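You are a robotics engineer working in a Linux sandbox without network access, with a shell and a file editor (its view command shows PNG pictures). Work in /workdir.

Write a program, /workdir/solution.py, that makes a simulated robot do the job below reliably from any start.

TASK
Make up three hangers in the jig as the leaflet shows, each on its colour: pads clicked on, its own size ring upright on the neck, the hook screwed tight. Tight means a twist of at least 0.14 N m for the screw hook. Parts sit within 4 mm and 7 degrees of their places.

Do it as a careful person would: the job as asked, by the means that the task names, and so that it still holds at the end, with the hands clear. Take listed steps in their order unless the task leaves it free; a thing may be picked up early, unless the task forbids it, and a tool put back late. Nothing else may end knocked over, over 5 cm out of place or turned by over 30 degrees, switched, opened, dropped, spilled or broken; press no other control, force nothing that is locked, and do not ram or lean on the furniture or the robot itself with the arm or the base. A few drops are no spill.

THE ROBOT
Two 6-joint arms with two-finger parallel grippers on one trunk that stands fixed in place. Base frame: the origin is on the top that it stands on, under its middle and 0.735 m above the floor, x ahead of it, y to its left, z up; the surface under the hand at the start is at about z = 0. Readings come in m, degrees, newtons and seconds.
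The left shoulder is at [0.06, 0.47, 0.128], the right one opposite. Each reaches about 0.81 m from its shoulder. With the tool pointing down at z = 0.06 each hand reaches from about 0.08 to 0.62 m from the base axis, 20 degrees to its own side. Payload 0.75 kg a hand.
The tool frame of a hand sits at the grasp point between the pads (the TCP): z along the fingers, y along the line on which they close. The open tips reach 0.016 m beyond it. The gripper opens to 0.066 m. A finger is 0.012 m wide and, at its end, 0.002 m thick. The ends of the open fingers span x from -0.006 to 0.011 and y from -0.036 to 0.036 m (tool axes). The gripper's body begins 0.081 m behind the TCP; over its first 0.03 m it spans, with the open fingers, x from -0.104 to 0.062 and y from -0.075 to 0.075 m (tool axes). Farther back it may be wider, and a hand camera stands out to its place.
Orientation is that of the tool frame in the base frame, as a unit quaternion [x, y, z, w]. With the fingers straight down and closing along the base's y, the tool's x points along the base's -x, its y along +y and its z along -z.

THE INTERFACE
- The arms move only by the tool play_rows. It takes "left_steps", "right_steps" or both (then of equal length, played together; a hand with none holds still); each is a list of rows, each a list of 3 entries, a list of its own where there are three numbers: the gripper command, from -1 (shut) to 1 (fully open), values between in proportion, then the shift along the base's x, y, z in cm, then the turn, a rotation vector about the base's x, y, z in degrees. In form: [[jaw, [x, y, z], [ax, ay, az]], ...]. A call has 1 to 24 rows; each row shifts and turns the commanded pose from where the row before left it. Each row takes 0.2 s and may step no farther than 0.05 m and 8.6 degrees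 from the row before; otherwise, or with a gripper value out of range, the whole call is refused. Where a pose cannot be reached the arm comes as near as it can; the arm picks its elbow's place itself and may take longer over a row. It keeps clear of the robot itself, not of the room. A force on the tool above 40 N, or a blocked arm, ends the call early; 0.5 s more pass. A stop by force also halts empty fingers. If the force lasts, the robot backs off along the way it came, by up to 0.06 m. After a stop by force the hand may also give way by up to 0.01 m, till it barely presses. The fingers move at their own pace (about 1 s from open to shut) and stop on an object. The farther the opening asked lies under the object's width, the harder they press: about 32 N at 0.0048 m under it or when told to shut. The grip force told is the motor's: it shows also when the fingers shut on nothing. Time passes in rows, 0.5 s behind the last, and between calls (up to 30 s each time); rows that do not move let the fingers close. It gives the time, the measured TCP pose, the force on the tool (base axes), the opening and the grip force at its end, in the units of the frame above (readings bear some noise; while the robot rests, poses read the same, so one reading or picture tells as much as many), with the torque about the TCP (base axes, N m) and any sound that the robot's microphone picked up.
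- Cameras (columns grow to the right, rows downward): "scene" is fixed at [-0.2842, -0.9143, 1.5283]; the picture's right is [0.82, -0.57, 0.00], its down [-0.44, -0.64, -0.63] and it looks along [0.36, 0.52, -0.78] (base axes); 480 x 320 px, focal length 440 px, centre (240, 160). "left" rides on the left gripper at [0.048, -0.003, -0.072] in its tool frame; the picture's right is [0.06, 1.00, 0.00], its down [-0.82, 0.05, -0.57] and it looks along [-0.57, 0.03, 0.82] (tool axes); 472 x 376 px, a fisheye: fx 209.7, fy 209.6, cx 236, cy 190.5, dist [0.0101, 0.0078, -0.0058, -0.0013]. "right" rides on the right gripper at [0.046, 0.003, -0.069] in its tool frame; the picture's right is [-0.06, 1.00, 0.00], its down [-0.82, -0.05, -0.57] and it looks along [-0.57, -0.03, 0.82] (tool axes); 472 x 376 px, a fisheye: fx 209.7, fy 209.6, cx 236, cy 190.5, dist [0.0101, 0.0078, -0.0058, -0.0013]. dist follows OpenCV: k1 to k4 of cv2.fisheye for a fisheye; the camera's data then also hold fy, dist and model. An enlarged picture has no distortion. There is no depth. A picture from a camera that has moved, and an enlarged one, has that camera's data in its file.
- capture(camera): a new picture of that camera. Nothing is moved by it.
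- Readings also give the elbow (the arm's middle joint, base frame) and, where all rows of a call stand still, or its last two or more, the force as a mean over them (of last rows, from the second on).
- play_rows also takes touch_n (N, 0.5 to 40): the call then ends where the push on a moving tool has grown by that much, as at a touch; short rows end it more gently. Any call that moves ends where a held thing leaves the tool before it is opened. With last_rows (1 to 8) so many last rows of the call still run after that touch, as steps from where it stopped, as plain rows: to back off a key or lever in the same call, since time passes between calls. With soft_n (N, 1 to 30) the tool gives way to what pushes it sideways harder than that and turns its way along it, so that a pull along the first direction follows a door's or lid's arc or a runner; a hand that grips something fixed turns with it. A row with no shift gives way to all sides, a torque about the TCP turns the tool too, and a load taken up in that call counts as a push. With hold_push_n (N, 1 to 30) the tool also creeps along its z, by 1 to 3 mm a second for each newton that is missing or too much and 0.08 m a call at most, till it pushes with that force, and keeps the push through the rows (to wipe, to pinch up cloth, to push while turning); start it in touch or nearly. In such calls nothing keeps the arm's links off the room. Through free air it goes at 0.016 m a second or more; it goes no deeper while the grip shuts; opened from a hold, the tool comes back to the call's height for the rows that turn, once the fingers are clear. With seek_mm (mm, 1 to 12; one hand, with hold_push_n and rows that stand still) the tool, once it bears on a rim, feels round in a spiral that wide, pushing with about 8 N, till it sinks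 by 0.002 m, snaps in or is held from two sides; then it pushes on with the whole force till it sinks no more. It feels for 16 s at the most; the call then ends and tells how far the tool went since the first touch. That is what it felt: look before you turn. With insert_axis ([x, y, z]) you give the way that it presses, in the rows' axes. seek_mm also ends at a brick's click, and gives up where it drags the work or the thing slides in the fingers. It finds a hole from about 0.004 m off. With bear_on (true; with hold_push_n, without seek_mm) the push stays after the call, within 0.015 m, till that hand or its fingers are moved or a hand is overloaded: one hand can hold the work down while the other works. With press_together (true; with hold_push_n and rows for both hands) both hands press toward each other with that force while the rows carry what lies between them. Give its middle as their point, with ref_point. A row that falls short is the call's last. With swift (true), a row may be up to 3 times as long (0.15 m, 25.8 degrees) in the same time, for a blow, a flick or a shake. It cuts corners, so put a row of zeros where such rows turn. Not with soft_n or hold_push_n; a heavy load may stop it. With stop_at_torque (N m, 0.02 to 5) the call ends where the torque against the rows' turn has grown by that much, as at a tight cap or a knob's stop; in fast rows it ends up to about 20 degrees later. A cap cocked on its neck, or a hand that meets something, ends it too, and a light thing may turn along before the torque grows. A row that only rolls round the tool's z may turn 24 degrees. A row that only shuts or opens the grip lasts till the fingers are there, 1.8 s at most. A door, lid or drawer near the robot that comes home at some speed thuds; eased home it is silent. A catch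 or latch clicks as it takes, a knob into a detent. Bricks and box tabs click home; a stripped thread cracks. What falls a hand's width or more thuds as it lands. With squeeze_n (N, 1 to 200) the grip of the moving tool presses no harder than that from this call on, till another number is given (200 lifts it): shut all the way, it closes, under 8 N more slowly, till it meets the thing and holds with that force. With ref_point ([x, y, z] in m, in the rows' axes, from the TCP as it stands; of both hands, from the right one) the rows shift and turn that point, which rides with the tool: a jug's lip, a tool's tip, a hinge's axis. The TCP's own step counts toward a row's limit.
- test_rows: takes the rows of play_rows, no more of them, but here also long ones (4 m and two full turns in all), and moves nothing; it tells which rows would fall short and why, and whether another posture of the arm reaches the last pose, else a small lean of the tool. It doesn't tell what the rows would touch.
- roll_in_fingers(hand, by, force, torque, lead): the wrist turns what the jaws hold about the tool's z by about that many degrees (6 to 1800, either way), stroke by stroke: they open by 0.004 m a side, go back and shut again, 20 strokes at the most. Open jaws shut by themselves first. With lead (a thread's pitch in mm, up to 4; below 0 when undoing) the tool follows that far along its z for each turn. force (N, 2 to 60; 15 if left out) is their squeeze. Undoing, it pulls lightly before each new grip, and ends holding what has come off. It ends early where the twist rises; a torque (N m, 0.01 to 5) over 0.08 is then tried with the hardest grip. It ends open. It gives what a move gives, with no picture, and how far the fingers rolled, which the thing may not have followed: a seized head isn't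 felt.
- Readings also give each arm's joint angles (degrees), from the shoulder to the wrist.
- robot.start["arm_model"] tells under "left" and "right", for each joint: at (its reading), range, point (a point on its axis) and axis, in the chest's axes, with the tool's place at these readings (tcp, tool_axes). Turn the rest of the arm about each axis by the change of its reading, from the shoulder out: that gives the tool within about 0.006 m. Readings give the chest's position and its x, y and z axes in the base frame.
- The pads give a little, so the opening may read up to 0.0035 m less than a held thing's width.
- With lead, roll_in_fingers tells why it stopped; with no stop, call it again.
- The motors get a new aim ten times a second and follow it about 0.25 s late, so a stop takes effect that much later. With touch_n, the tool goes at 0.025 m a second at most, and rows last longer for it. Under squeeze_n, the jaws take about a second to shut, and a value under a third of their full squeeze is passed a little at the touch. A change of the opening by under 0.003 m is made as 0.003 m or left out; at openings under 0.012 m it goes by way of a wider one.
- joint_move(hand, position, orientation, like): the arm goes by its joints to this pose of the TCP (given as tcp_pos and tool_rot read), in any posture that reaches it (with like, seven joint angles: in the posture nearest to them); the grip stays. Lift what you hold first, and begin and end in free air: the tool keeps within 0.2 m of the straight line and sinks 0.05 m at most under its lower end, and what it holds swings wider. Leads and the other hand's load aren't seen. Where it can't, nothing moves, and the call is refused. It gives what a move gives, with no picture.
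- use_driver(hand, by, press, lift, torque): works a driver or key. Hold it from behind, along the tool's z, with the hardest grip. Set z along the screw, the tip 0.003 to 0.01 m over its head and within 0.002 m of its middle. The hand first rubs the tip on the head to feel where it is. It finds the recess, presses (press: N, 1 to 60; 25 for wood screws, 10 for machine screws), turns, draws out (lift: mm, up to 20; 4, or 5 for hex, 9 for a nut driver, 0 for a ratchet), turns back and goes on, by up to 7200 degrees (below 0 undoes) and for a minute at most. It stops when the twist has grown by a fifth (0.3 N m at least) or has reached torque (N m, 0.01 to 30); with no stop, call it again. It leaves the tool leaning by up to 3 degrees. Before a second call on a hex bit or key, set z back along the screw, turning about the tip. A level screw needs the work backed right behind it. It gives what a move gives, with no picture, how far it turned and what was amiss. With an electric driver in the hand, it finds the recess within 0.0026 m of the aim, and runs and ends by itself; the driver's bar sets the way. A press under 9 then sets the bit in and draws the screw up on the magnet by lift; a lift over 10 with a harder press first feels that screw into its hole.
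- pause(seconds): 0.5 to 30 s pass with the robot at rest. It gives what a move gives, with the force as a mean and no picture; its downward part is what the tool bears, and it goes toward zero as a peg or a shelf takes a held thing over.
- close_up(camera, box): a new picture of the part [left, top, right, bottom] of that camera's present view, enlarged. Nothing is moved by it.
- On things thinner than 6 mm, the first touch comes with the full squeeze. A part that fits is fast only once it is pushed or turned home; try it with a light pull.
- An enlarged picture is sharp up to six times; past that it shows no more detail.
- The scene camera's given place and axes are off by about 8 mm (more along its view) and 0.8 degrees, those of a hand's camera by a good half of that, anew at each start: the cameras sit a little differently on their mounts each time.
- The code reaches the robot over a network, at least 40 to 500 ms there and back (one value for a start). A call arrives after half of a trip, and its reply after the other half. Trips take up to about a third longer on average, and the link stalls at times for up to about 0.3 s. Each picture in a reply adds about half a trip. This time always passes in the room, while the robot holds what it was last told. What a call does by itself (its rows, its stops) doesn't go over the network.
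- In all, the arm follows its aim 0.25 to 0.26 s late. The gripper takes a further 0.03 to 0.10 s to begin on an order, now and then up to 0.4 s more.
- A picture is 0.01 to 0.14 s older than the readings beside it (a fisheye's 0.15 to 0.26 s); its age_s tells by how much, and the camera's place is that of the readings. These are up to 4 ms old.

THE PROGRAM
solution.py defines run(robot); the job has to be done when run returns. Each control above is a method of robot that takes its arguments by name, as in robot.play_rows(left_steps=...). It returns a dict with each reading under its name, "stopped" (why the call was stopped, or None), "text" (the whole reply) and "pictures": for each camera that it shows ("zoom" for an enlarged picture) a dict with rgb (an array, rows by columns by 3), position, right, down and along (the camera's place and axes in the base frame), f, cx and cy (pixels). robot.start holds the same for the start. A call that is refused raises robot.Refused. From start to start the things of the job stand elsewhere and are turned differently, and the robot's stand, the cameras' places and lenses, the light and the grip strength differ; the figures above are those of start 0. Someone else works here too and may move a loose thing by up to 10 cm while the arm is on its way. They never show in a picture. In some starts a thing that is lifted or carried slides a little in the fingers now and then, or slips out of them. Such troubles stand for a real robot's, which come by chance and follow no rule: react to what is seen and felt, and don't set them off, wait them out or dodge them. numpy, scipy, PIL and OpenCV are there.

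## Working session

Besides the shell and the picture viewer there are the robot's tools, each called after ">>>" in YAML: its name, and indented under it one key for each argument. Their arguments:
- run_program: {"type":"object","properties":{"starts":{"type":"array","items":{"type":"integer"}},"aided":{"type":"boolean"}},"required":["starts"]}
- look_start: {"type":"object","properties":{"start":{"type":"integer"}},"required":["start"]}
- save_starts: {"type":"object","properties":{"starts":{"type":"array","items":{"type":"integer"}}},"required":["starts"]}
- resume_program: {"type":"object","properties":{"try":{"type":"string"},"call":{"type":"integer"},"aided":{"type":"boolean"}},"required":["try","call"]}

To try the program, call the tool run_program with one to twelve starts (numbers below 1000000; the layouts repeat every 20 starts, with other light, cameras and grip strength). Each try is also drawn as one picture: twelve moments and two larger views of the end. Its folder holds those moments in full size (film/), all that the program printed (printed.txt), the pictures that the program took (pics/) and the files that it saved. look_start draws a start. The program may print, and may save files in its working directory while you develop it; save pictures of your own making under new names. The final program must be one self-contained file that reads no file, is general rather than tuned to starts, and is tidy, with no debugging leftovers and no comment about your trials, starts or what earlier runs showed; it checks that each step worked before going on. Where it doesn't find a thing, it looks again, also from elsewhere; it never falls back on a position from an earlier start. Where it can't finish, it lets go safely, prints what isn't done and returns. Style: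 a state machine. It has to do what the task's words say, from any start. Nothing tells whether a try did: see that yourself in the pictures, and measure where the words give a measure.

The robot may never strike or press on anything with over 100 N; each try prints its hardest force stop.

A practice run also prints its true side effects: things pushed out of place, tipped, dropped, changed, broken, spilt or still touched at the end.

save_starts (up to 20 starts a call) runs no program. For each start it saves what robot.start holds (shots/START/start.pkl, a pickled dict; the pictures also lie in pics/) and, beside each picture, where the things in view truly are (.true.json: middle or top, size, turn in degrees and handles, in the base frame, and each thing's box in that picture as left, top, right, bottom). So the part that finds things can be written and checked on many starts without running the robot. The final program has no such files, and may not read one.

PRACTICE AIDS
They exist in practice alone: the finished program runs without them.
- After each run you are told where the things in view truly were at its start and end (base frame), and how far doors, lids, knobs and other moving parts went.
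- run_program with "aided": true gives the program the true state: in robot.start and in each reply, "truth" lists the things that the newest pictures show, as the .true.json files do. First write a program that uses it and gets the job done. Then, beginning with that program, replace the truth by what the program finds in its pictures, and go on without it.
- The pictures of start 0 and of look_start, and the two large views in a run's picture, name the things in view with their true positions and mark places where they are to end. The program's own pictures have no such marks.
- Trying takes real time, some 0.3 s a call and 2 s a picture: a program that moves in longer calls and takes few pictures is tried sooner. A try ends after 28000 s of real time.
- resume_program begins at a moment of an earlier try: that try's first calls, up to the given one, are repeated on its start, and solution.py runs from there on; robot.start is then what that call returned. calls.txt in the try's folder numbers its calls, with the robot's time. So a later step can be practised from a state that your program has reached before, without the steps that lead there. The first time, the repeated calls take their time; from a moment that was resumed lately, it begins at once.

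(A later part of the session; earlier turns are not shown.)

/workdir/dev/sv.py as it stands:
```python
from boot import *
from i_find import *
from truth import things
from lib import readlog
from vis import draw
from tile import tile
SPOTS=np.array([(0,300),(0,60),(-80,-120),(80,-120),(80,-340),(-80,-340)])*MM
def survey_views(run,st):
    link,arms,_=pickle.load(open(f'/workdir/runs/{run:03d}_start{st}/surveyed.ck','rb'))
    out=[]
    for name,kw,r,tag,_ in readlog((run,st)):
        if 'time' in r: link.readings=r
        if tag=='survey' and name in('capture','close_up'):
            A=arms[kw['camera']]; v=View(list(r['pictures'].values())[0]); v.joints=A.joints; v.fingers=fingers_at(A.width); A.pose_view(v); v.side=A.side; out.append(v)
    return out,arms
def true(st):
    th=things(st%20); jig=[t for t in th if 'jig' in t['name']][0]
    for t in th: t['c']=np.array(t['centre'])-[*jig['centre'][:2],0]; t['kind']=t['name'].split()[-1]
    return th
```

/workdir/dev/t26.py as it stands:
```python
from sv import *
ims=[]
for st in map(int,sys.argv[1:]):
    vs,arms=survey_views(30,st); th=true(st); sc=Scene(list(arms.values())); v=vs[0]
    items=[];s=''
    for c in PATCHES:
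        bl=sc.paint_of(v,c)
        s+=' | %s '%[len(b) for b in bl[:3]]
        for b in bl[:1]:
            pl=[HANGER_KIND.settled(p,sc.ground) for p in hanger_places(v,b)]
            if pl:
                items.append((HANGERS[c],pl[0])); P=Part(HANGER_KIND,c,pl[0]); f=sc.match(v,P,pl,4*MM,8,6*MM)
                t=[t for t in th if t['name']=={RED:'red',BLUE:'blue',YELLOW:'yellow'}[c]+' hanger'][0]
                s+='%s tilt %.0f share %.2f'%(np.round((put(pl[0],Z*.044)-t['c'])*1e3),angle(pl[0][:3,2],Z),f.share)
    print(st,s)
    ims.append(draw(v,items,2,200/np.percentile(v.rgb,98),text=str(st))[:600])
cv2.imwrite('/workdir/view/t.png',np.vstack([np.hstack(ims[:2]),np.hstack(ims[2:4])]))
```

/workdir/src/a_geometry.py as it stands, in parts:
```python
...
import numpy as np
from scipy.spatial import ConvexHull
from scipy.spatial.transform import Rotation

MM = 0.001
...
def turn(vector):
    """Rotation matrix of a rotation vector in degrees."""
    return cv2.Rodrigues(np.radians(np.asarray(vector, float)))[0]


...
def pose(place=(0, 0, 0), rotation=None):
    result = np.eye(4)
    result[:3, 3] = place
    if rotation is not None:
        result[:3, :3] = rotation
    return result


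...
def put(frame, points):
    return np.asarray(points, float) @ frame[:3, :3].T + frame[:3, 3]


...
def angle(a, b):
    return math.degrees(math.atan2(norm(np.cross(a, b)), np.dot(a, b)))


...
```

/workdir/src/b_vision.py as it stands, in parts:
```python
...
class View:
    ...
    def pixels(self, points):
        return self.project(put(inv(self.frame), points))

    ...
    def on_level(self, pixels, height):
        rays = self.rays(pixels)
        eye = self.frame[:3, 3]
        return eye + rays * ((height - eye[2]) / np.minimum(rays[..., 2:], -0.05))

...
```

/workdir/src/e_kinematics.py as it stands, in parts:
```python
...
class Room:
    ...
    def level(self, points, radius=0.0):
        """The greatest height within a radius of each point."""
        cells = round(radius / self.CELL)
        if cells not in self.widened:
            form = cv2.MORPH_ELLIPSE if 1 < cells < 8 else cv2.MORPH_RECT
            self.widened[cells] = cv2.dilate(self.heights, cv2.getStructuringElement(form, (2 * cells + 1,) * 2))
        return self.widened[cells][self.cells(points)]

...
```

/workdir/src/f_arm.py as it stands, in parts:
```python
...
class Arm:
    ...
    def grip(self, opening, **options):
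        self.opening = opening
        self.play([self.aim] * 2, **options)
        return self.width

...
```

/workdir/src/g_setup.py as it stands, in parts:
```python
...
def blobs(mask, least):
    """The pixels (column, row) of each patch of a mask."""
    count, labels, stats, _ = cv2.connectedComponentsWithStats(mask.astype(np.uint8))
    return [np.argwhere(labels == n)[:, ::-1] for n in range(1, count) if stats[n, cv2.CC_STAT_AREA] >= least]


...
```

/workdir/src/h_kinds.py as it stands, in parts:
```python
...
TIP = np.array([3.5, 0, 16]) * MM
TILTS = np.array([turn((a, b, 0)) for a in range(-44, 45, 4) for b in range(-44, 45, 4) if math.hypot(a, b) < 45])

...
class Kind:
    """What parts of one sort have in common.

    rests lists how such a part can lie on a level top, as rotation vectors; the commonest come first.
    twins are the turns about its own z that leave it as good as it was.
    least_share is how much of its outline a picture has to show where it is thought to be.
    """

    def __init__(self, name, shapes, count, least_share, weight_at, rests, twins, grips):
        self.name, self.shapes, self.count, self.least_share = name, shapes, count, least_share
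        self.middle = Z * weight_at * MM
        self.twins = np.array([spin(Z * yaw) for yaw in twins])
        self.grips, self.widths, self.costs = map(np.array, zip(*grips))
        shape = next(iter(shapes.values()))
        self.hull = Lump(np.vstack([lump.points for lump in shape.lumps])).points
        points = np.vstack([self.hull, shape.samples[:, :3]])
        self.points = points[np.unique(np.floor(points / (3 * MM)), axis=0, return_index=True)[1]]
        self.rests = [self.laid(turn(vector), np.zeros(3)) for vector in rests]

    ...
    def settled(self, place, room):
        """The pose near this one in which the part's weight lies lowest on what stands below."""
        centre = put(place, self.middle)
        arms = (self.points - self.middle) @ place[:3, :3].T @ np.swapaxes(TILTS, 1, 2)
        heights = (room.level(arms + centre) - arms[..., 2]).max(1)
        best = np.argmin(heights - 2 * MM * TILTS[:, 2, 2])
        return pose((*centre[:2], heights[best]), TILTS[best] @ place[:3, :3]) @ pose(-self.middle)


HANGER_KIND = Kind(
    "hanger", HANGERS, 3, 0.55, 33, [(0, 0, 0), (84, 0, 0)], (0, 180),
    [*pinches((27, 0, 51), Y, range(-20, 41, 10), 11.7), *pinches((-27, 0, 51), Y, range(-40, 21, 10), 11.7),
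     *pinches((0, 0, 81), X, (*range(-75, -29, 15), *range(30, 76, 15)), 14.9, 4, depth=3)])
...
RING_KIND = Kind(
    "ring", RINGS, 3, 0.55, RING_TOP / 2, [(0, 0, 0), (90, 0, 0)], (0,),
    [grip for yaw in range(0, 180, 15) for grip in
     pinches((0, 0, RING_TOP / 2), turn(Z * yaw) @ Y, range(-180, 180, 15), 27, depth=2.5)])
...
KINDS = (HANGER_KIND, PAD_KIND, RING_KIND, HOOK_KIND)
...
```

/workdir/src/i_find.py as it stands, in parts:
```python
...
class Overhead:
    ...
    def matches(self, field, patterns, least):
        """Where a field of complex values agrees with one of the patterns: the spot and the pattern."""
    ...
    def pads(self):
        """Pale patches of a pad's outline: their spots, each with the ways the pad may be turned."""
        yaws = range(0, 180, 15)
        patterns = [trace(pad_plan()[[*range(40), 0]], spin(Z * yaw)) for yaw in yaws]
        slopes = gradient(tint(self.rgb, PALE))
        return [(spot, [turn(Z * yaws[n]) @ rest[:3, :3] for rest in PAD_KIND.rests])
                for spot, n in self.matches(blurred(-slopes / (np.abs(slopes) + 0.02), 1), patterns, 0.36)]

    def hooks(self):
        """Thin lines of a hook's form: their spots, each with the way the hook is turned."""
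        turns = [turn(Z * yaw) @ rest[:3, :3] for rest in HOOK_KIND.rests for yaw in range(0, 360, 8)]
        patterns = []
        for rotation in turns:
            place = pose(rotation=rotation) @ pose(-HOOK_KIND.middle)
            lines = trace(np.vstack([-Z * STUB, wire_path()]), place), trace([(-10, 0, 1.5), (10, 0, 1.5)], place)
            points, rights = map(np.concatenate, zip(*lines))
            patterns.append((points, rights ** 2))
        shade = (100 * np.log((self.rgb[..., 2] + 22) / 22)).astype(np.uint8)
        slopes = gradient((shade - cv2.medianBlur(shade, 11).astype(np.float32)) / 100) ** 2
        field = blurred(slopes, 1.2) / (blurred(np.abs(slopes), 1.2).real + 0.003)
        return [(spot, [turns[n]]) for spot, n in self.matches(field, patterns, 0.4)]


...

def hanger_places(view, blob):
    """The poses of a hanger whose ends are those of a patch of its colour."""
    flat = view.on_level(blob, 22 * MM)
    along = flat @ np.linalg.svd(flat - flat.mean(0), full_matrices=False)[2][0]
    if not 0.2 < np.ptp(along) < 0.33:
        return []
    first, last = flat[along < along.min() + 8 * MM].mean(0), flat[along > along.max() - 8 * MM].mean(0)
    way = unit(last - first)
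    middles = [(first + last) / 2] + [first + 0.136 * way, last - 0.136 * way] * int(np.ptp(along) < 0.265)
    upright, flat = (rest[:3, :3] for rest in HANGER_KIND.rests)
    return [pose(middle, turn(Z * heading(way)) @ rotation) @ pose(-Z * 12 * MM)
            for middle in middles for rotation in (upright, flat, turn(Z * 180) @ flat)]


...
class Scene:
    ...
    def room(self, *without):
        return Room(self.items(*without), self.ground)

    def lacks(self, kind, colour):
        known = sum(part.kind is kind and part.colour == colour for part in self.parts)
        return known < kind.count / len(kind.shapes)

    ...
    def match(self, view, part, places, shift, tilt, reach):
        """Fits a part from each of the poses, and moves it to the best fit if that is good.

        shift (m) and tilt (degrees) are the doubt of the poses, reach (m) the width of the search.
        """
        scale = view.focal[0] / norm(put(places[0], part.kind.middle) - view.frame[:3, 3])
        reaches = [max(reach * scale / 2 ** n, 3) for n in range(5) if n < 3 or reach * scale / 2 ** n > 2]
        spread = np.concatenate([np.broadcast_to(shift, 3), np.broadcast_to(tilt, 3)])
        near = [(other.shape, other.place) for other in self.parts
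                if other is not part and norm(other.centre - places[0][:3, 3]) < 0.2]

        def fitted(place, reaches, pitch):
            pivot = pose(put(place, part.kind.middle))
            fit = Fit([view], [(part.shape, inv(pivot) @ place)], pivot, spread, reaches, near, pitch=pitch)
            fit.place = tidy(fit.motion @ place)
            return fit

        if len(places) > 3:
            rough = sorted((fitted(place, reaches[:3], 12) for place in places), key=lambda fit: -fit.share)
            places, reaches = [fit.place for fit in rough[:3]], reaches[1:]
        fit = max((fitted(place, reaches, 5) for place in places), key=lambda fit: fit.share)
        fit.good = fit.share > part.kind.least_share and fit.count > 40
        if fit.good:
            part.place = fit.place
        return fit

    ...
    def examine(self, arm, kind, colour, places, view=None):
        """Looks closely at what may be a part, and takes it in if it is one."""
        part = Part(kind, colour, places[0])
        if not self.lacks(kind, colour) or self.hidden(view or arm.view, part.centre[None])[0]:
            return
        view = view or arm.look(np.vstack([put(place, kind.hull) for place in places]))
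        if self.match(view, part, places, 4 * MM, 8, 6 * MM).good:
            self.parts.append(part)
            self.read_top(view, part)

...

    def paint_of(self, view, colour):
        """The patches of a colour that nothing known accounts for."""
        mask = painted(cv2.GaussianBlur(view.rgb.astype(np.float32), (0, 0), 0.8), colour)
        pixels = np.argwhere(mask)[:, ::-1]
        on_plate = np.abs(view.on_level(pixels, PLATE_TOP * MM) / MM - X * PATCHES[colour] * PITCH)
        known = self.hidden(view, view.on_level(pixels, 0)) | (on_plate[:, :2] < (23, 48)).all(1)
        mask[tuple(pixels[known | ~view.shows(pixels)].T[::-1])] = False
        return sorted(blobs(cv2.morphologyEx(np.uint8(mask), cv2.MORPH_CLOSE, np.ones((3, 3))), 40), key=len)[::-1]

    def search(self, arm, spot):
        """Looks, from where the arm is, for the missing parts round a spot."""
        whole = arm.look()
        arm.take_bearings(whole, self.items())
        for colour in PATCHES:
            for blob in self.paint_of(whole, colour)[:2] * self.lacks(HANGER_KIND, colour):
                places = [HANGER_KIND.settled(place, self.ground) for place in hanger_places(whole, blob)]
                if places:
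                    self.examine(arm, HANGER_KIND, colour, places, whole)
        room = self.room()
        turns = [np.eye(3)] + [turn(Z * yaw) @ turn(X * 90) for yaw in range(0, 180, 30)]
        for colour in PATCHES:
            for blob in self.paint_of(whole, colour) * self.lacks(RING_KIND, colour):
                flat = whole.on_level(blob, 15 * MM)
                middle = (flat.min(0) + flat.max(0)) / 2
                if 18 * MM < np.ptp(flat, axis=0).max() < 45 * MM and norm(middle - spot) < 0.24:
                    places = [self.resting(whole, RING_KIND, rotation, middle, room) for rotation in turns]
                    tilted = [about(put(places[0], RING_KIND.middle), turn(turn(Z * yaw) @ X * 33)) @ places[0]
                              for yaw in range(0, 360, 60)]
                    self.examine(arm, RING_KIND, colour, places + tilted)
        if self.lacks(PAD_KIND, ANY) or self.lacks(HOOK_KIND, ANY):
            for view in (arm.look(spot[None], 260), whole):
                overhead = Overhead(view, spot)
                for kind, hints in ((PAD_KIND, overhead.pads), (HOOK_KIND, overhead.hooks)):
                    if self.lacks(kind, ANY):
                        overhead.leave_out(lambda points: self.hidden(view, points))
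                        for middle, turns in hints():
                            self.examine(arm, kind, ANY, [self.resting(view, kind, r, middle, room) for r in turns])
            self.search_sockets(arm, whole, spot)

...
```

```bash
cd /workdir/runs; cat 012_*/solution.py; cut -c1-200 012_*/printed.txt | tail -52; echo; cat 013_*/solution.py;  cut -c1-200 013_*/printed.txt | tail -32
```

```text
import sys; sys.path.insert(0,'/workdir/dev')
from exp import *
def run(robot):
    rb,link,arms=boot(robot)
    parts=seed(15); L,R=arms['left'],arms['right']; keep('cal',link,arms,parts)
    for c in (YELLOW,RED,BLUE): do_hanger(L,parts,c)
    L.travel(room_of(parts),park(L))
    keep('hangers',link,arms,parts)
    p=near(parts,PAD_KIND,-5,-356); h=of(parts,HANGER_KIND,YELLOW)
    goal,grip,w=choose(R,parts,p,pad_seat(h,-1)@p.kind.twins)
    pick(R,parts,p,grip,w,'pad')
    v=hover(R,parts,p,goal,.025); inhand(R,parts,p,'pad_over')
    T=goal@inv(p.held)
    R.slide(lifted(T,.012)); R.settle(lifted(T,.012),TIP,within=.0006); state(R,p,goal,'over')
    keep('pad',link,arms,parts)
    for z in (9,6,3,0,-3,-6,-10,-15,-20,-25,-30):
        ok=R.follow([R.kinematics.joints(lifted(T,z*MM))],free=False,rest=2); state(R,p,goal,z)
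        if not ok: break
    inhand(R,parts,p,'pad_in'); state(R,p,goal,z)
    R.slide(R.tool,free=False)
    let_go(R,p,w); sight(R,parts,p,'pad_done'); print(fmt(inv(goal)@p.place))
hanger_over share 0.91 134 change [ 0.7  0.  -0.4] [-0.  -0.1  0. ] w 0.0114
   over [ 0.2  0.2 15.5] [-0.   0.3 -0.1] F [2.4, -5.8, 0.5] T [0.25, 0.02, 0.0] w 0.0114  []
   down [ 0.6  0.2 -0.5] [ 0.2 -0.4 -0.1] F [-3.6, 5.6, 3.8] T [-0.08, -0.13, -0.03] w 0.0114  []
hanger_done True share 0.87 154 [-79.8  -0.5  30.3] [ -0.   -0.1 -90.1]
choice 0.599304582284415 0.18879145884163823 0 2
hanger_pre True share 0.96 134 [ -0.2 339.1  11.1] [-0.3 -0.   0. ]
 off [0.2 0.7 0.3] [-0.  -0.4 -0.1]
 settled 0.8149151266373141 [0.2 0.7 0.3] [-0.  -0.4 -0.1]
 width 0.0114 26.9
hanger_held share 0.93 162 change [ 0.2 -0.  -0.1] [ 0.5 -0.2 -0. ] w 0.0114
 bearings True
hanger_over share 0.94 161 change [ 0.1  0.2 -0.1] [ 0.1 -0.  -0.1] w 0.0114
   over [-1.2 -0.5 17.3] [-0.3  0.3  0. ] F [4.8, -6.5, -1.7] T [0.11, 0.07, -0.01] w 0.0114  []
   down [-0.5  0.2  2. ] [-0.   0.3 -0.2] F [2.0, -2.9, 11.0] T [0.41, 0.16, -0.02] w 0.0114  []
hanger_done True share 0.90 139 [-0.1  0.3 30.7] [ 0.2 -0.4 89.5]
choice 1.2236384320543183 0.5798161536180854 0 4
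hanger_pre True share 0.97 154 [-54.7 185.1  10.3] [-0.2  0.1 -6.3]
 off [ 0.6 -0.5 -1.9] [ 0.3 -0.5  0. ]
 settled 3.4345773299866202 [ 0.4 -0.2 -3.4] [ 0.2 -0.2 -0. ]
 width 0.0114 27.5
hanger_held share 0.93 166 change [0.7 0.1 0.6] [ 0.4 -0.4 -0.1] w 0.0114
 bearings True
hanger_over share 0.94 163 change [-0.1 -0.1  0.2] [-0.1  0.1  0. ] w 0.0114
   over [ 0.5 -0.5 14. ] [ 0.  -0.3  0. ] F [7.5, -7.4, -0.8] T [0.06, 0.11, -0.03] w 0.0114  []
   down [ 0.9 -0.7 -0.1] [-0.2 -0.1  0.1] F [3.3, -2.9, 4.7] T [0.24, 0.19, -0.1] w 0.0114  []
hanger_done True share 0.89 150 [80.5  0.3 30. ] [-0.1 -0.1 89.9]
checkpoint hangers call 110
choice 0.42323878627438083 0.26363416764019404 1 4
pad_pre True share 0.79 96 [  -4.5 -356.    11.1] [ -1.4  -5.5 -14.8]
 off [ 0.1 -0.2  0.2] [ 0.1  0.2 -0. ]
 settled 0.3879462899967615 [ 0.1 -0.2  0.2] [ 0.1  0.2 -0. ]
 width 0.033 26.6
pad_held share 0.79 84 change [ 0.2 -0.4 -0.3] [ 0.2 -0.8 -0.3] w 0.033
 bearings True
pad_over share 0.54 84 change [0.1 0.1 0.3] [ 0.5 -0.5 -0. ] w 0.033
   over [-0.6 -0.1 10. ] [ 0.1  0.3 -0. ] F [3.8, 5.0, -0.2] T [0.08, -0.16, 0.04] w 0.033  []
checkpoint pad call 126
   9 [-0.2 -0.3  9.8] [-0.   0.1 -0. ] F [2.0, 4.3, -0.6] T [-0.15, 0.08, 0.01] w 0.033  []
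   6 [-0.8  0.3  6. ] [-0.1 -0.1 -0. ] F [0.2, 1.6, 1.2] T [-0.01, 0.0, 0.02] w 0.033  []
   3 [-0.1 -1.4  5.4] [-0.  -0.2  0.1] F [-4.2, -6.2, 1.0] T [-0.03, 0.03, 0.05] w 0.033  []
   0 [ 1.2 -0.9  3.3] [-0.3 -0.6  0.1] F [2.0, 1.4, 8.0] T [-0.02, 0.06, 0.01] w 0.033  []
   -3 [ 1.7 -1.   2.8] [-0.4 -0.8 -0. ] F [0.7, -1.2, 11.9] T [-0.07, 0.16, 0.02] w 0.033  []
   -6 [ 2.3 -1.1  2.2] [-0.4 -0.9 -0. ] F [-0.1, 0.3, 15.0] T [-0.11, 0.16, -0.03] w 0.033  []
   -10 [ 1.9 -0.7  1. ] [-0.6 -0.9 -0. ] F [-0.8, -4.9, 21.5] T [-0.16, 0.25, -0.04] w 0.033  ['heard: snap']
   -15 [ 2.1 -0.8  0.2] [-0.7 -1.2  0. ] F [-4.2, -5.5, 24.9] T [-0.2, 0.25, -0.03] w 0.033  []
   -20 [ 4.1 -1.1 -8.4] [-0.7 -1.3  0. ] F [-1.1, -0.1, 19.0] T [-0.19, 0.15, -0.03] w 0.0321  []
   -25 [  4.7  -0.8 -13.3] [-0.7 -1.4  0. ] F [-3.3, -1.5, 22.2] T [-0.13, 0.17, -0.03] w 0.0306  []
   -30 [  4.8  -0.7 -13.6] [-0.8 -1.5  0. ] F [-4.2, -4.5, 28.7] T [-0.11, 0.28, -0.05] w 0.0304  []
pad_in share 0.24 85 change [ 0.9 -0.8  0. ] [-2.4  2.9  3.7] w 0.0304
   -30 [  5.7  -1.5 -13.5] [-3.3  1.4  3.7] F [-4.2, -4.5, 28.7] T [-0.11, 0.28, -0.05] w 0.0304  []
pad_done True share 0.25 72 [ -76.  -108.4   32.6] [ 0.8 -5.1 88.8]
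[  6.1  -4.  -13.5] [-2.7 -3.8 -1.1]

import sys; sys.path.insert(0,'/workdir/dev')
from exp import *
def run(robot):
    rb,link,arms,parts=restore(robot,'012_start15/hangers',110); L,R=arms['left'],arms['right']
    h=of(parts,HANGER_KIND,RED); p=of(parts,RING_KIND,RED)
    goal,grip,w=choose(R,parts,p,h.place@pose(Z*COLLAR_TOP*MM)@np.array([spin(Z*a) for a in range(0,360,15)]))
    pick(R,parts,p,grip,w,'ring')
    v=hover(R,parts,p,goal,.03); v=inhand(R,parts,p,'ring_over')
    T=goal@inv(p.held); pt=p.held[:3,3]
    R.slide(lifted(T,.023)); state(R,p,goal,'over')
    for k in range(4):
        R.creep(lifted(T,.019),pt); state(R,p,goal,'creep')
        print(R.settle(lifted(T,.019),pt,within=.0005)); state(R,p,goal,'settled')
        R.creep(lifted(T,.011),pt,free=False); state(R,p,goal,'in')
        R.slide(lifted(T,.028),free=False); R.slide(lifted(T,.023))
    R.settle(lifted(T,.019),pt,within=.0005); R.creep(lifted(T,.011),pt,free=False); state(R,p,goal,'in')
    R.creep(lifted(T,.001),pt,free=False); state(R,p,goal,'home')
    let_go(R,p,w); sight(R,parts,p,'ring_done'); print(fmt(inv(goal)@p.place))
    p=near(parts,HOOK_KIND,114,-283); p.place=pose((.1154,-.2833,.0247),turn(Z*-55)); h=of(parts,HANGER_KIND,YELLOW)
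    goal,grip,w=choose(R,parts,p,h.place@pose(Z*(NECK_TOP+6)*MM)@p.kind.twins)
    goal=lifted(goal,-.006)
    pick(R,parts,p,grip,w,'hook')
    v=hover(R,parts,p,goal,.025); v=inhand(R,parts,p,'hook_over')
    T=goal@inv(p.held); pt=put(p.held,-Z*.012)
    R.slide(lifted(T,.019)); print(R.settle(lifted(T,.015),pt,within=.0005)); state(R,p,goal,'over')
    keep('hook',link,arms,parts)
    for z in (10,7,4,1,-2):
        R.creep(lifted(T,z*MM),pt,free=False); state(R,p,goal,z)
    inhand(R,parts,p,'hook_in'); state(R,p,goal)
    let_go(R,p,w); sight(R,parts,p,'hook_done'); print(fmt(inv(goal)@p.place))
    keep('stands',link,arms,parts)
0.00029545541396587815
   settled [-0.4 -0.  19. ] [ 1.3 -0.8 -0.1] F [4.3, 7.1, -1.0] T [0.03, 0.01, -0.01] w 0.0242  []
   in [-0.3  0.8 17.7] [ 1.9 -0.5 -0.2] F [4.4, 6.3, 4.1] T [-0.14, 0.08, -0.03] w 0.0242  []
   creep [-0.4  0.1 19.4] [-0.   0.3 -0. ] F [1.1, 1.6, 2.8] T [-0.17, 0.0, -0.01] w 0.0242  []
0.0016187260089790877
   settled [-1.5 -0.3 19.9] [ 0.1 -0.1 -0.1] F [1.5, 1.5, 2.6] T [-0.11, 0.06, -0.02] w 0.0242  []
   in [-1.1  3.9 17.9] [ 0.5  0.5 -0.2] F [3.2, 3.6, 13.0] T [-0.23, 0.06, -0.03] w 0.0242  []
   in [-1.   2.7 18. ] [-0.6  0.1  0.3] F [-4.8, -7.0, 2.4] T [0.01, -0.14, 0.01] w 0.0242  []
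   home [-0.9  9.7 18.1] [ 1.2  1.1 -0.4] F [1.8, 0.7, 17.5] T [-0.25, 0.14, 0.01] w 0.0242  []
ring_done True share 0.11 207 [  2.8   6.8 119.1] [  5.3  -1.3 -88.8]
[-7.1  3.1 16.1] [4.1 2.2 1.7]
choice 5.240781712678025 3.4150471983704236 8 21
hook_pre True share 0.43 263 [ 114.4 -283.3   25.5] [ -0.8   0.2 -56. ]
 off [0.9 1.1 0.9] [-0.2 -0.1 -0.2]
 settled 2.941434259521264 [-2.2 -1.7 -0.4] [ 0.4 -0.2 -0.1]
 width 0.0185 26.8
hook_held share 0.49 162 change [-0.3  1.4 -0.5] [3.7 0.6 0.6] w 0.0183
 bearings True
hook_over share 0.52 168 change [-0.  -1.1  0.7] [-0.1  0.1  8.3] w 0.0183
0.0007590679421375138
   over [-0.5 -0.1 14.4] [-0.5 -0.1 -0.1] F [0.1, 1.9, -2.9] T [0.05, -0.08, -0.08] w 0.0183  []
checkpoint hook call 189
   10 [ 0.6  0.2 12.8] [-0.  -0.5 -0.6] F [4.0, 4.7, 0.3] T [-0.13, 0.02, 0.09] w 0.0183  []
   7 [ 1.5 -0.2 12.8] [ 0.1 -1.5 -0.6] F [4.5, 3.8, 1.9] T [-0.15, 0.04, 0.13] w 0.0183  []
   4 [ 0.2 -0.2  7.1] [ 0.2 -1.8 -1.2] F [3.3, 3.0, 2.5] T [-0.17, 0.11, 0.14] w 0.018  []
   1 [ 2.6 -1.7  7. ] [ 0.2 -0.7 -0.1] F [-3.8, -6.1, 7.0] T [0.1, 0.01, -0.15] w 0.018  []
   -2 [ 4.1 -2.4  7. ] [ 0.7 -0.5 -0.8] F [0.6, -4.6, 11.6] T [-0.15, 0.04, 0.13] w 0.018  []
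hook_in share 0.58 159 change [-0.3 -0.1 -0.1] [-0.9  2.7 -9.2] w 0.018
    [ 3.9 -2.5  7. ] [ -0.2   2.2 -10. ] F [0.6, -4.6, 11.6] T [-0.15, 0.04, 0.13] w 0.018  []
hook_done True share 0.72 255 [-80.    0.  125.1] [-0.3 -0.4 17.2]
[0.1 0.4 6.6] [ -0.4  -0.3 -12.7]
checkpoint stands call 199
```

```bash
cd /workdir/runs; for r in 014 015; do echo == $r; cat ${r}_*/solution.py; cut -c1-200 ${r}_*/printed.txt | tail -22; done
```

```text
== 014
import sys; sys.path.insert(0,'/workdir/dev')
from exp import *
from lib import joints
def run(robot):
    rb,link,arms,parts=restore(robot,'012_start15/hangers',110); L,R=arms['left'],arms['right']
    T=pose((0,0,.16),pointing(60,8)); goto(R,room_of(parts),T)
    def show(tag,r):
        print(tag,joints('right',r),np.round((np.array(r['right_tcp_pos'])-p0)*1e3,1))
    p0=np.array(R.reading('tcp_pos')); show('start',link.readings)
    def rows(*ds): return rb.play_rows(right_steps=[[1,[x/10 for x in d],[0,0,0]] for d in ds])
    for k in range(3): show('zero',rows((0,0,0)))
    for k in range(5): show('tiny',rows((0,0,1e-3*(-1)**k)))
    for k in range(12): show('down.5',rows((0,0,-.5)))
    for k in range(6):
        rows((0,0,10),(0,0,10)); show('again',rows(*[(0,0,-4)]*5))
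    for k in range(4):
        rows((0,0,10),(0,0,10)); show('again+rest',rows(*[(0,0,-4)]*5,(0,0,0),(0,0,0),(0,0,0)))
    for k in range(4):
        rows((0,0,10),(0,0,10)); show('slow',rows(*[(0,0,-4)]*4,*[(0,0,-.4)]*10))
    for k in range(12): show('x.5',rows((.5,0,0)))
    for k in range(12): show('-x.5',rows((-.5,0,0)))
x.5 [55.4 38.7 47.4  1.2 87.9 -5. ] [  2.4   1.7 -12.8]
x.5 [55.4 38.7 47.4  1.2 88.  -5. ] [  2.4   1.7 -12.6]
x.5 [55.4 38.7 47.4  1.2 88.  -5. ] [  2.5   1.7 -12.4]
x.5 [55.3 38.7 47.2  1.2 88.1 -5.1] [  3.3   1.  -12. ]
x.5 [55.3 38.7 47.2  1.2 88.1 -5.1] [  3.3   1.  -11.8]
x.5 [55.3 38.7 47.2  1.2 88.1 -5.1] [  3.4   1.  -11.7]
x.5 [55.3 38.7 47.2  1.2 88.1 -5.1] [  3.5   1.1 -11.5]
x.5 [55.1 38.7 47.1  1.2 88.1 -5.2] [  4.6   0.4 -11.1]
x.5 [55.1 38.8 46.5  1.2 88.4 -5.3] [ 5.   0.9 -8.3]
x.5 [55.1 38.8 46.5  1.2 88.4 -5.3] [ 5.1  1.  -8.2]
-x.5 [55.1 38.8 46.4  1.2 88.4 -5.3] [ 5.1  1.  -8.2]
-x.5 [55.1 38.8 46.4  1.2 88.4 -5.3] [ 5.2  1.  -8.2]
-x.5 [55.1 38.8 46.4  1.2 88.4 -5.3] [ 5.2  1.1 -8.2]
-x.5 [55.1 38.8 46.4  1.2 88.4 -5.3] [ 5.2  1.1 -8.2]
-x.5 [55.1 38.8 46.4  1.2 88.4 -5.3] [ 5.3  1.2 -8.3]
-x.5 [55.1 38.8 46.4  1.2 88.4 -5.3] [ 5.3  1.1 -8.4]
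-x.5 [55.1 38.8 46.5  1.2 88.4 -5.3] [ 5.2  1.1 -8.5]
-x.5 [55.1 38.8 46.7  1.2 88.4 -5.3] [ 5.   0.8 -9.8]
-x.5 [55.2 38.8 46.7  1.2 88.4 -5.2] [ 4.3  1.2 -9.7]
-x.5 [55.2 38.8 46.7  1.2 88.4 -5.2] [ 4.3  1.1 -9.8]
-x.5 [55.2 38.8 47.3  1.2 88.1 -5.2] [  3.9   0.6 -12.5]
-x.5 [55.3 38.7 47.8  1.2 87.8 -5.1] [  2.7   0.7 -14.9]
== 015
import sys; sys.path.insert(0,'/workdir/dev')
from exp import *
from lib import joints
def run(robot):
    rb,link,arms,parts=restore(robot,'012_start15/hangers',110); L,R=arms['left'],arms['right']
    T=pose((0,0,.16),pointing(60,8)); goto(R,room_of(parts),T)
    q0=R.aim.copy(); E=np.eye(6)
    def q(): return joints('right',link.readings)
    def series(tag,fn,n):
        out=[]
        for k in range(n): fn(k); out.append(np.r_[q()-q0,(np.array(R.reading('tcp_pos'))-p0)*1e3])
        out=np.array(out); print(tag)
        for j in range(9):
            if np.ptp(out[:,j])>(0.11 if j<6 else .3): print('   ','q1 q2 q3 q4 q5 q6 x y z'.split()[j],' '.join('%.1f'%v for v in out[:,j]))
    p0=np.array(R.reading('tcp_pos'))
    series('q6 ramp .1',lambda k:R.play([q0+E[5]*.1*k]),14)
    series('q5 ramp .1',lambda k:R.play([q0+E[4]*.1*k]),14)
    series('q3 ramp .1',lambda k:R.play([q0+E[2]*.1*k]),16)
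    up=q0-E[2]*4+E[4]*4
    series('line',lambda k:(R.play([up]),R.play(list(np.linspace(up,q0,6)[1:]))),7)
    series('one row',lambda k:(R.play([up]),R.play([q0])),7)
    series('roll end',lambda k:(R.play([up]),R.play(list(np.linspace(up,q0,6)[1:]+E[5]*4)+[q0])),7)
    series('joint_move',lambda k:(R.play([up]),setattr(R,'aim',q0),link.call('joint_move',hand='right',position=(links(q0)[2][:3,3]+SHOULDERS['right']).tolist(),orientation=Rotation.from_matrix(links(q0)[2][:3,:3]).as_quat().tolist())),7)
one row
    q3 0.5 0.9 0.5 0.1 0.2 0.5 0.9
    q5 -0.1 -0.5 -0.2 0.1 0.2 0.0 -0.2
    x 0.5 0.4 0.5 0.4 0.5 0.4 -0.1
    y 2.0 2.0 2.1 2.1 1.8 1.8 1.3
    z -1.3 -3.4 -1.4 0.7 0.2 -1.1 -3.3
roll end
    q3 0.0 0.1 0.0 0.0 -0.2 -0.3 -0.4
    q4 -0.1 -0.1 -0.2 -0.2 -0.1 0.0 -0.1
    q5 0.2 0.2 0.3 0.4 0.5 0.5 0.6
    q6 0.4 0.5 0.6 0.5 0.5 0.4 0.4
    x 0.6 0.4 0.7 0.3 0.7 0.5 0.7
    y 2.0 1.7 1.7 1.5 1.7 2.1 1.7
    z 1.4 0.8 1.0 0.8 1.6 2.3 2.4
joint_move
    q3 -0.1 -0.1 -0.4 0.0 -0.3 0.0 -0.1
    q4 -0.1 -0.1 0.1 0.1 0.1 0.1 0.1
    q5 0.4 0.4 0.5 0.3 0.5 0.3 0.4
    q6 0.3 0.3 -0.1 -0.1 -0.1 -0.1 -0.2
    x 1.4 1.4 1.2 1.1 1.5 1.5 1.4
    y 1.3 1.3 2.0 1.6 1.7 1.4 1.5
    z 0.7 0.5 1.8 0.0 1.8 0.0 0.4
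```

```bash
cd /workdir/src; python3 - <<'E'
import re
s=open('h_kinds.py').read()
s=s.replace('''        self.grips, self.widths, self.costs = map(np.array, zip(*grips))
''','''        self.grips, self.widths, self.costs = map(np.array, zip(*grips))
        flat = self.grips.reshape(-1, 16)
        self.alike = np.array([cKDTree(flat).query((twin @ self.grips).reshape(-1, 16))[1] for twin in self.twins])
''')
s=s.replace('''    twins are the turns about its own z that leave it as good as it was.
''','''    twins are the turns about its own z that leave it as good as it was; alike tells what they make of each grip.
''')
s=s.replace('''        """The pose near this one in which the part's weight lies lowest on what stands below."""
        centre = put(place, self.middle)
        arms = (self.points - self.middle) @ place[:3, :3].T @ np.swapaxes(TILTS, 1, 2)
        heights = (room.level(arms + centre) - arms[..., 2]).max(1)
        best = np.argmin(heights - 2 * MM * TILTS[:, 2, 2])
        return pose((*centre[:2], heights[best]), TILTS[best] @ place[:3, :3]) @ pose(-self.middle)
''','''        """The pose into which the part tips from this one, on what stands below."""
        centre, rotation = put(place, self.middle), place[:3, :3]
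        for _ in range(8):
            spokes = (self.points - self.middle) @ np.swapaxes(TILTS @ rotation, 1, 2)
            heights = (room.level(spokes + centre) - spokes[..., 2]).max(1)
            best = np.argmin(heights - 30 * MM * TILTS[:, 2, 2])
            rotation = TILTS[best] @ rotation
            if TILTS[best, 2, 2] == 1:
                break
        return pose((*centre[:2], heights[best]), rotation) @ pose(-self.middle)
''')
s=s.replace("TILTS = np.array([turn((a, b, 0)) for a in range(-44, 45, 4) for b in range(-44, 45, 4) if math.hypot(a, b) < 45])","TILTS = np.array([turn((a, b, 0)) for a in range(-6, 7, 3) for b in range(-6, 7, 3)])")
s=s.replace('''RING_TOP / 2, [(0, 0, 0), (90, 0, 0)], (0,),''','''RING_TOP / 2, [(0, 0, 0), (90, 0, 0)], range(0, 360, 15),''')
open('h_kinds.py','w').write(s)
s=open('a_geometry.py').read()
s=s.replace("from scipy.spatial import ConvexHull\n","from scipy.spatial import ConvexHull, cKDTree\n")
open('a_geometry.py','w').write(s)
s=open('i_find.py').read()
s=s.replace("patterns, 0.36)]","patterns, 0.39)]").replace("self.matches(field, patterns, 0.4)]","self.matches(field, patterns, 0.44)]")
s=s.replace("fit.count > 40","fit.count > 24")
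s=s.replace('''    def paint_of(self, view, colour):
        """The patches of a colour that nothing known accounts for."""''','''    def paint_of(self, view, colour, bridge):
        """The patches of a colour that nothing known accounts for, joined over gaps of so many pixels."""''')
s=s.replace('''        return sorted(blobs(cv2.morphologyEx(np.uint8(mask), cv2.MORPH_CLOSE, np.ones((3, 3))), 40), key=len)[::-1]
''','''        joined = blobs(cv2.dilate(np.uint8(mask), np.ones((bridge, bridge))), 1)
        patches = [blob[mask[blob[:, 1], blob[:, 0]]] for blob in joined]
        return sorted((patch for patch in patches if len(patch) > 40), key=len, reverse=True)
''')
s=s.replace('''            for blob in self.paint_of(whole, colour)[:2] * self.lacks(HANGER_KIND, colour):
                places = [HANGER_KIND.settled(place, self.ground) for place in hanger_places(whole, blob)]
                if places:
                    self.examine(arm, HANGER_KIND, colour, places, whole)
''','''            for bridge in (5, 31):
                for blob in self.paint_of(whole, colour, bridge)[:2] * self.lacks(HANGER_KIND, colour):
                    places = hanger_places(whole, blob, self.ground)
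                    if places:
                        self.examine(arm, HANGER_KIND, colour, places, whole)
''')
s=s.replace("self.paint_of(whole, colour) * self.lacks(RING_KIND","self.paint_of(whole, colour, 3) * self.lacks(RING_KIND")
s=s.replace('''def hanger_places(view, blob):
    """The poses of a hanger whose ends are those of a patch of its colour."""
    flat = view.on_level(blob, 22 * MM)
''','''def hanger_places(view, blob, ground):
    """The poses of a hanger whose ends are those of a patch of its colour."""
    flat = view.on_level(blob, np.median(ground.level(view.on_level(blob, 0.04))) + 14 * MM)
''')
s=s.replace("@ pose(-Z * 12 * MM)\n            for middle","@ pose(-Z * 14 * MM)\n            for middle")
s=s.replace("if self.match(view, part, places, 4 * MM, 8, 6 * MM).good:","if self.match(view, part, places, 5 * MM, 8, 14 * MM if kind is HANGER_KIND else 6 * MM).good:")
open('i_find.py','w').write(s)
E
cd ../dev; python3 - <<'E'
s=open('t26.py').read()
s=s.replace("sc.paint_of(v,c)","sc.paint_of(v,c,31)").replace("[HANGER_KIND.settled(p,sc.ground) for p in hanger_places(v,b)]","hanger_places(v,b,sc.ground)").replace("4*MM,8,6*MM","5*MM,8,14*MM")
s=s.replace("put(pl[0],Z*.044)","put(P.place,Z*.044)").replace("angle(pl[0][:3,2],Z)","angle(P.place[:3,2],Z)").replace("' | %s '%[len(b) for b in bl[:3]]","' | '")
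open('t26.py','w').write(s)
E
python3 t26.py 0 1 2 3 4 5 6 7 8 9; python3 - <<'E'
import sys; sys.path.insert(0,'/workdir/src')
from h_kinds import *
for k in KINDS:
    print(k.name,len(k.grips),max(np.abs(t@k.grips-k.grips[a]).max() for t,a in zip(k.twins,k.alike)))
E
```

```text
0  | [0. 0. 1.] tilt 0 share 0.89 | [-0.  1. -1.] tilt 1 share 0.93 | [ 1. -1. -2.] tilt 1 share 0.91
1  |  | [ 0.  1. -2.] tilt 3 share 0.93 | [-1. -0.  0.] tilt 0 share 0.87
2  | [ 0. -0. -0.] tilt 1 share 0.96 | [ 0.  0. -0.] tilt 0 share 0.97 | [ 0. -1. -3.] tilt 0 share 0.91
3  |  | [-1.  2. -3.] tilt 3 share 0.97 | [ 2. -1. -2.] tilt 4 share 0.89
4  | [0. 0. 2.] tilt 0 share 0.93 | [-1.  1. -2.] tilt 3 share 0.92 | [-0. -1. -1.] tilt 0 share 0.93
5  | [-0. -1. -2.] tilt 1 share 0.91 | [-0. -0. -0.] tilt 1 share 0.94 | [ 0. -1. -1.] tilt 0 share 0.91
6  |  | [ 0.  1. -0.] tilt 0 share 0.95 | [-0. -0. -1.] tilt 0 share 0.89
7  | [-0.  0.  4.] tilt 1 share 0.96 | [ 0.  1. -1.] tilt 3 share 0.91 | [-0.  0.  1.] tilt 0 share 0.85
8  | [ 0. -0.  1.] tilt 1 share 0.94 | [-0.  1. -0.] tilt 1 share 0.97 | [ 0. -1. -1.] tilt 0 share 0.92
9  | [-1.  1.  2.] tilt 4 share 0.90 | [ 0.  1. -3.] tilt 3 share 0.95 | [ 0. -1. -1.] tilt 1 share 0.84
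hanger 44 1.2246467991473532e-16
pad 126 2.4492935982947064e-16
ring 576 9.43689570931383e-16
hook 280 1.2246467991473532e-16
```

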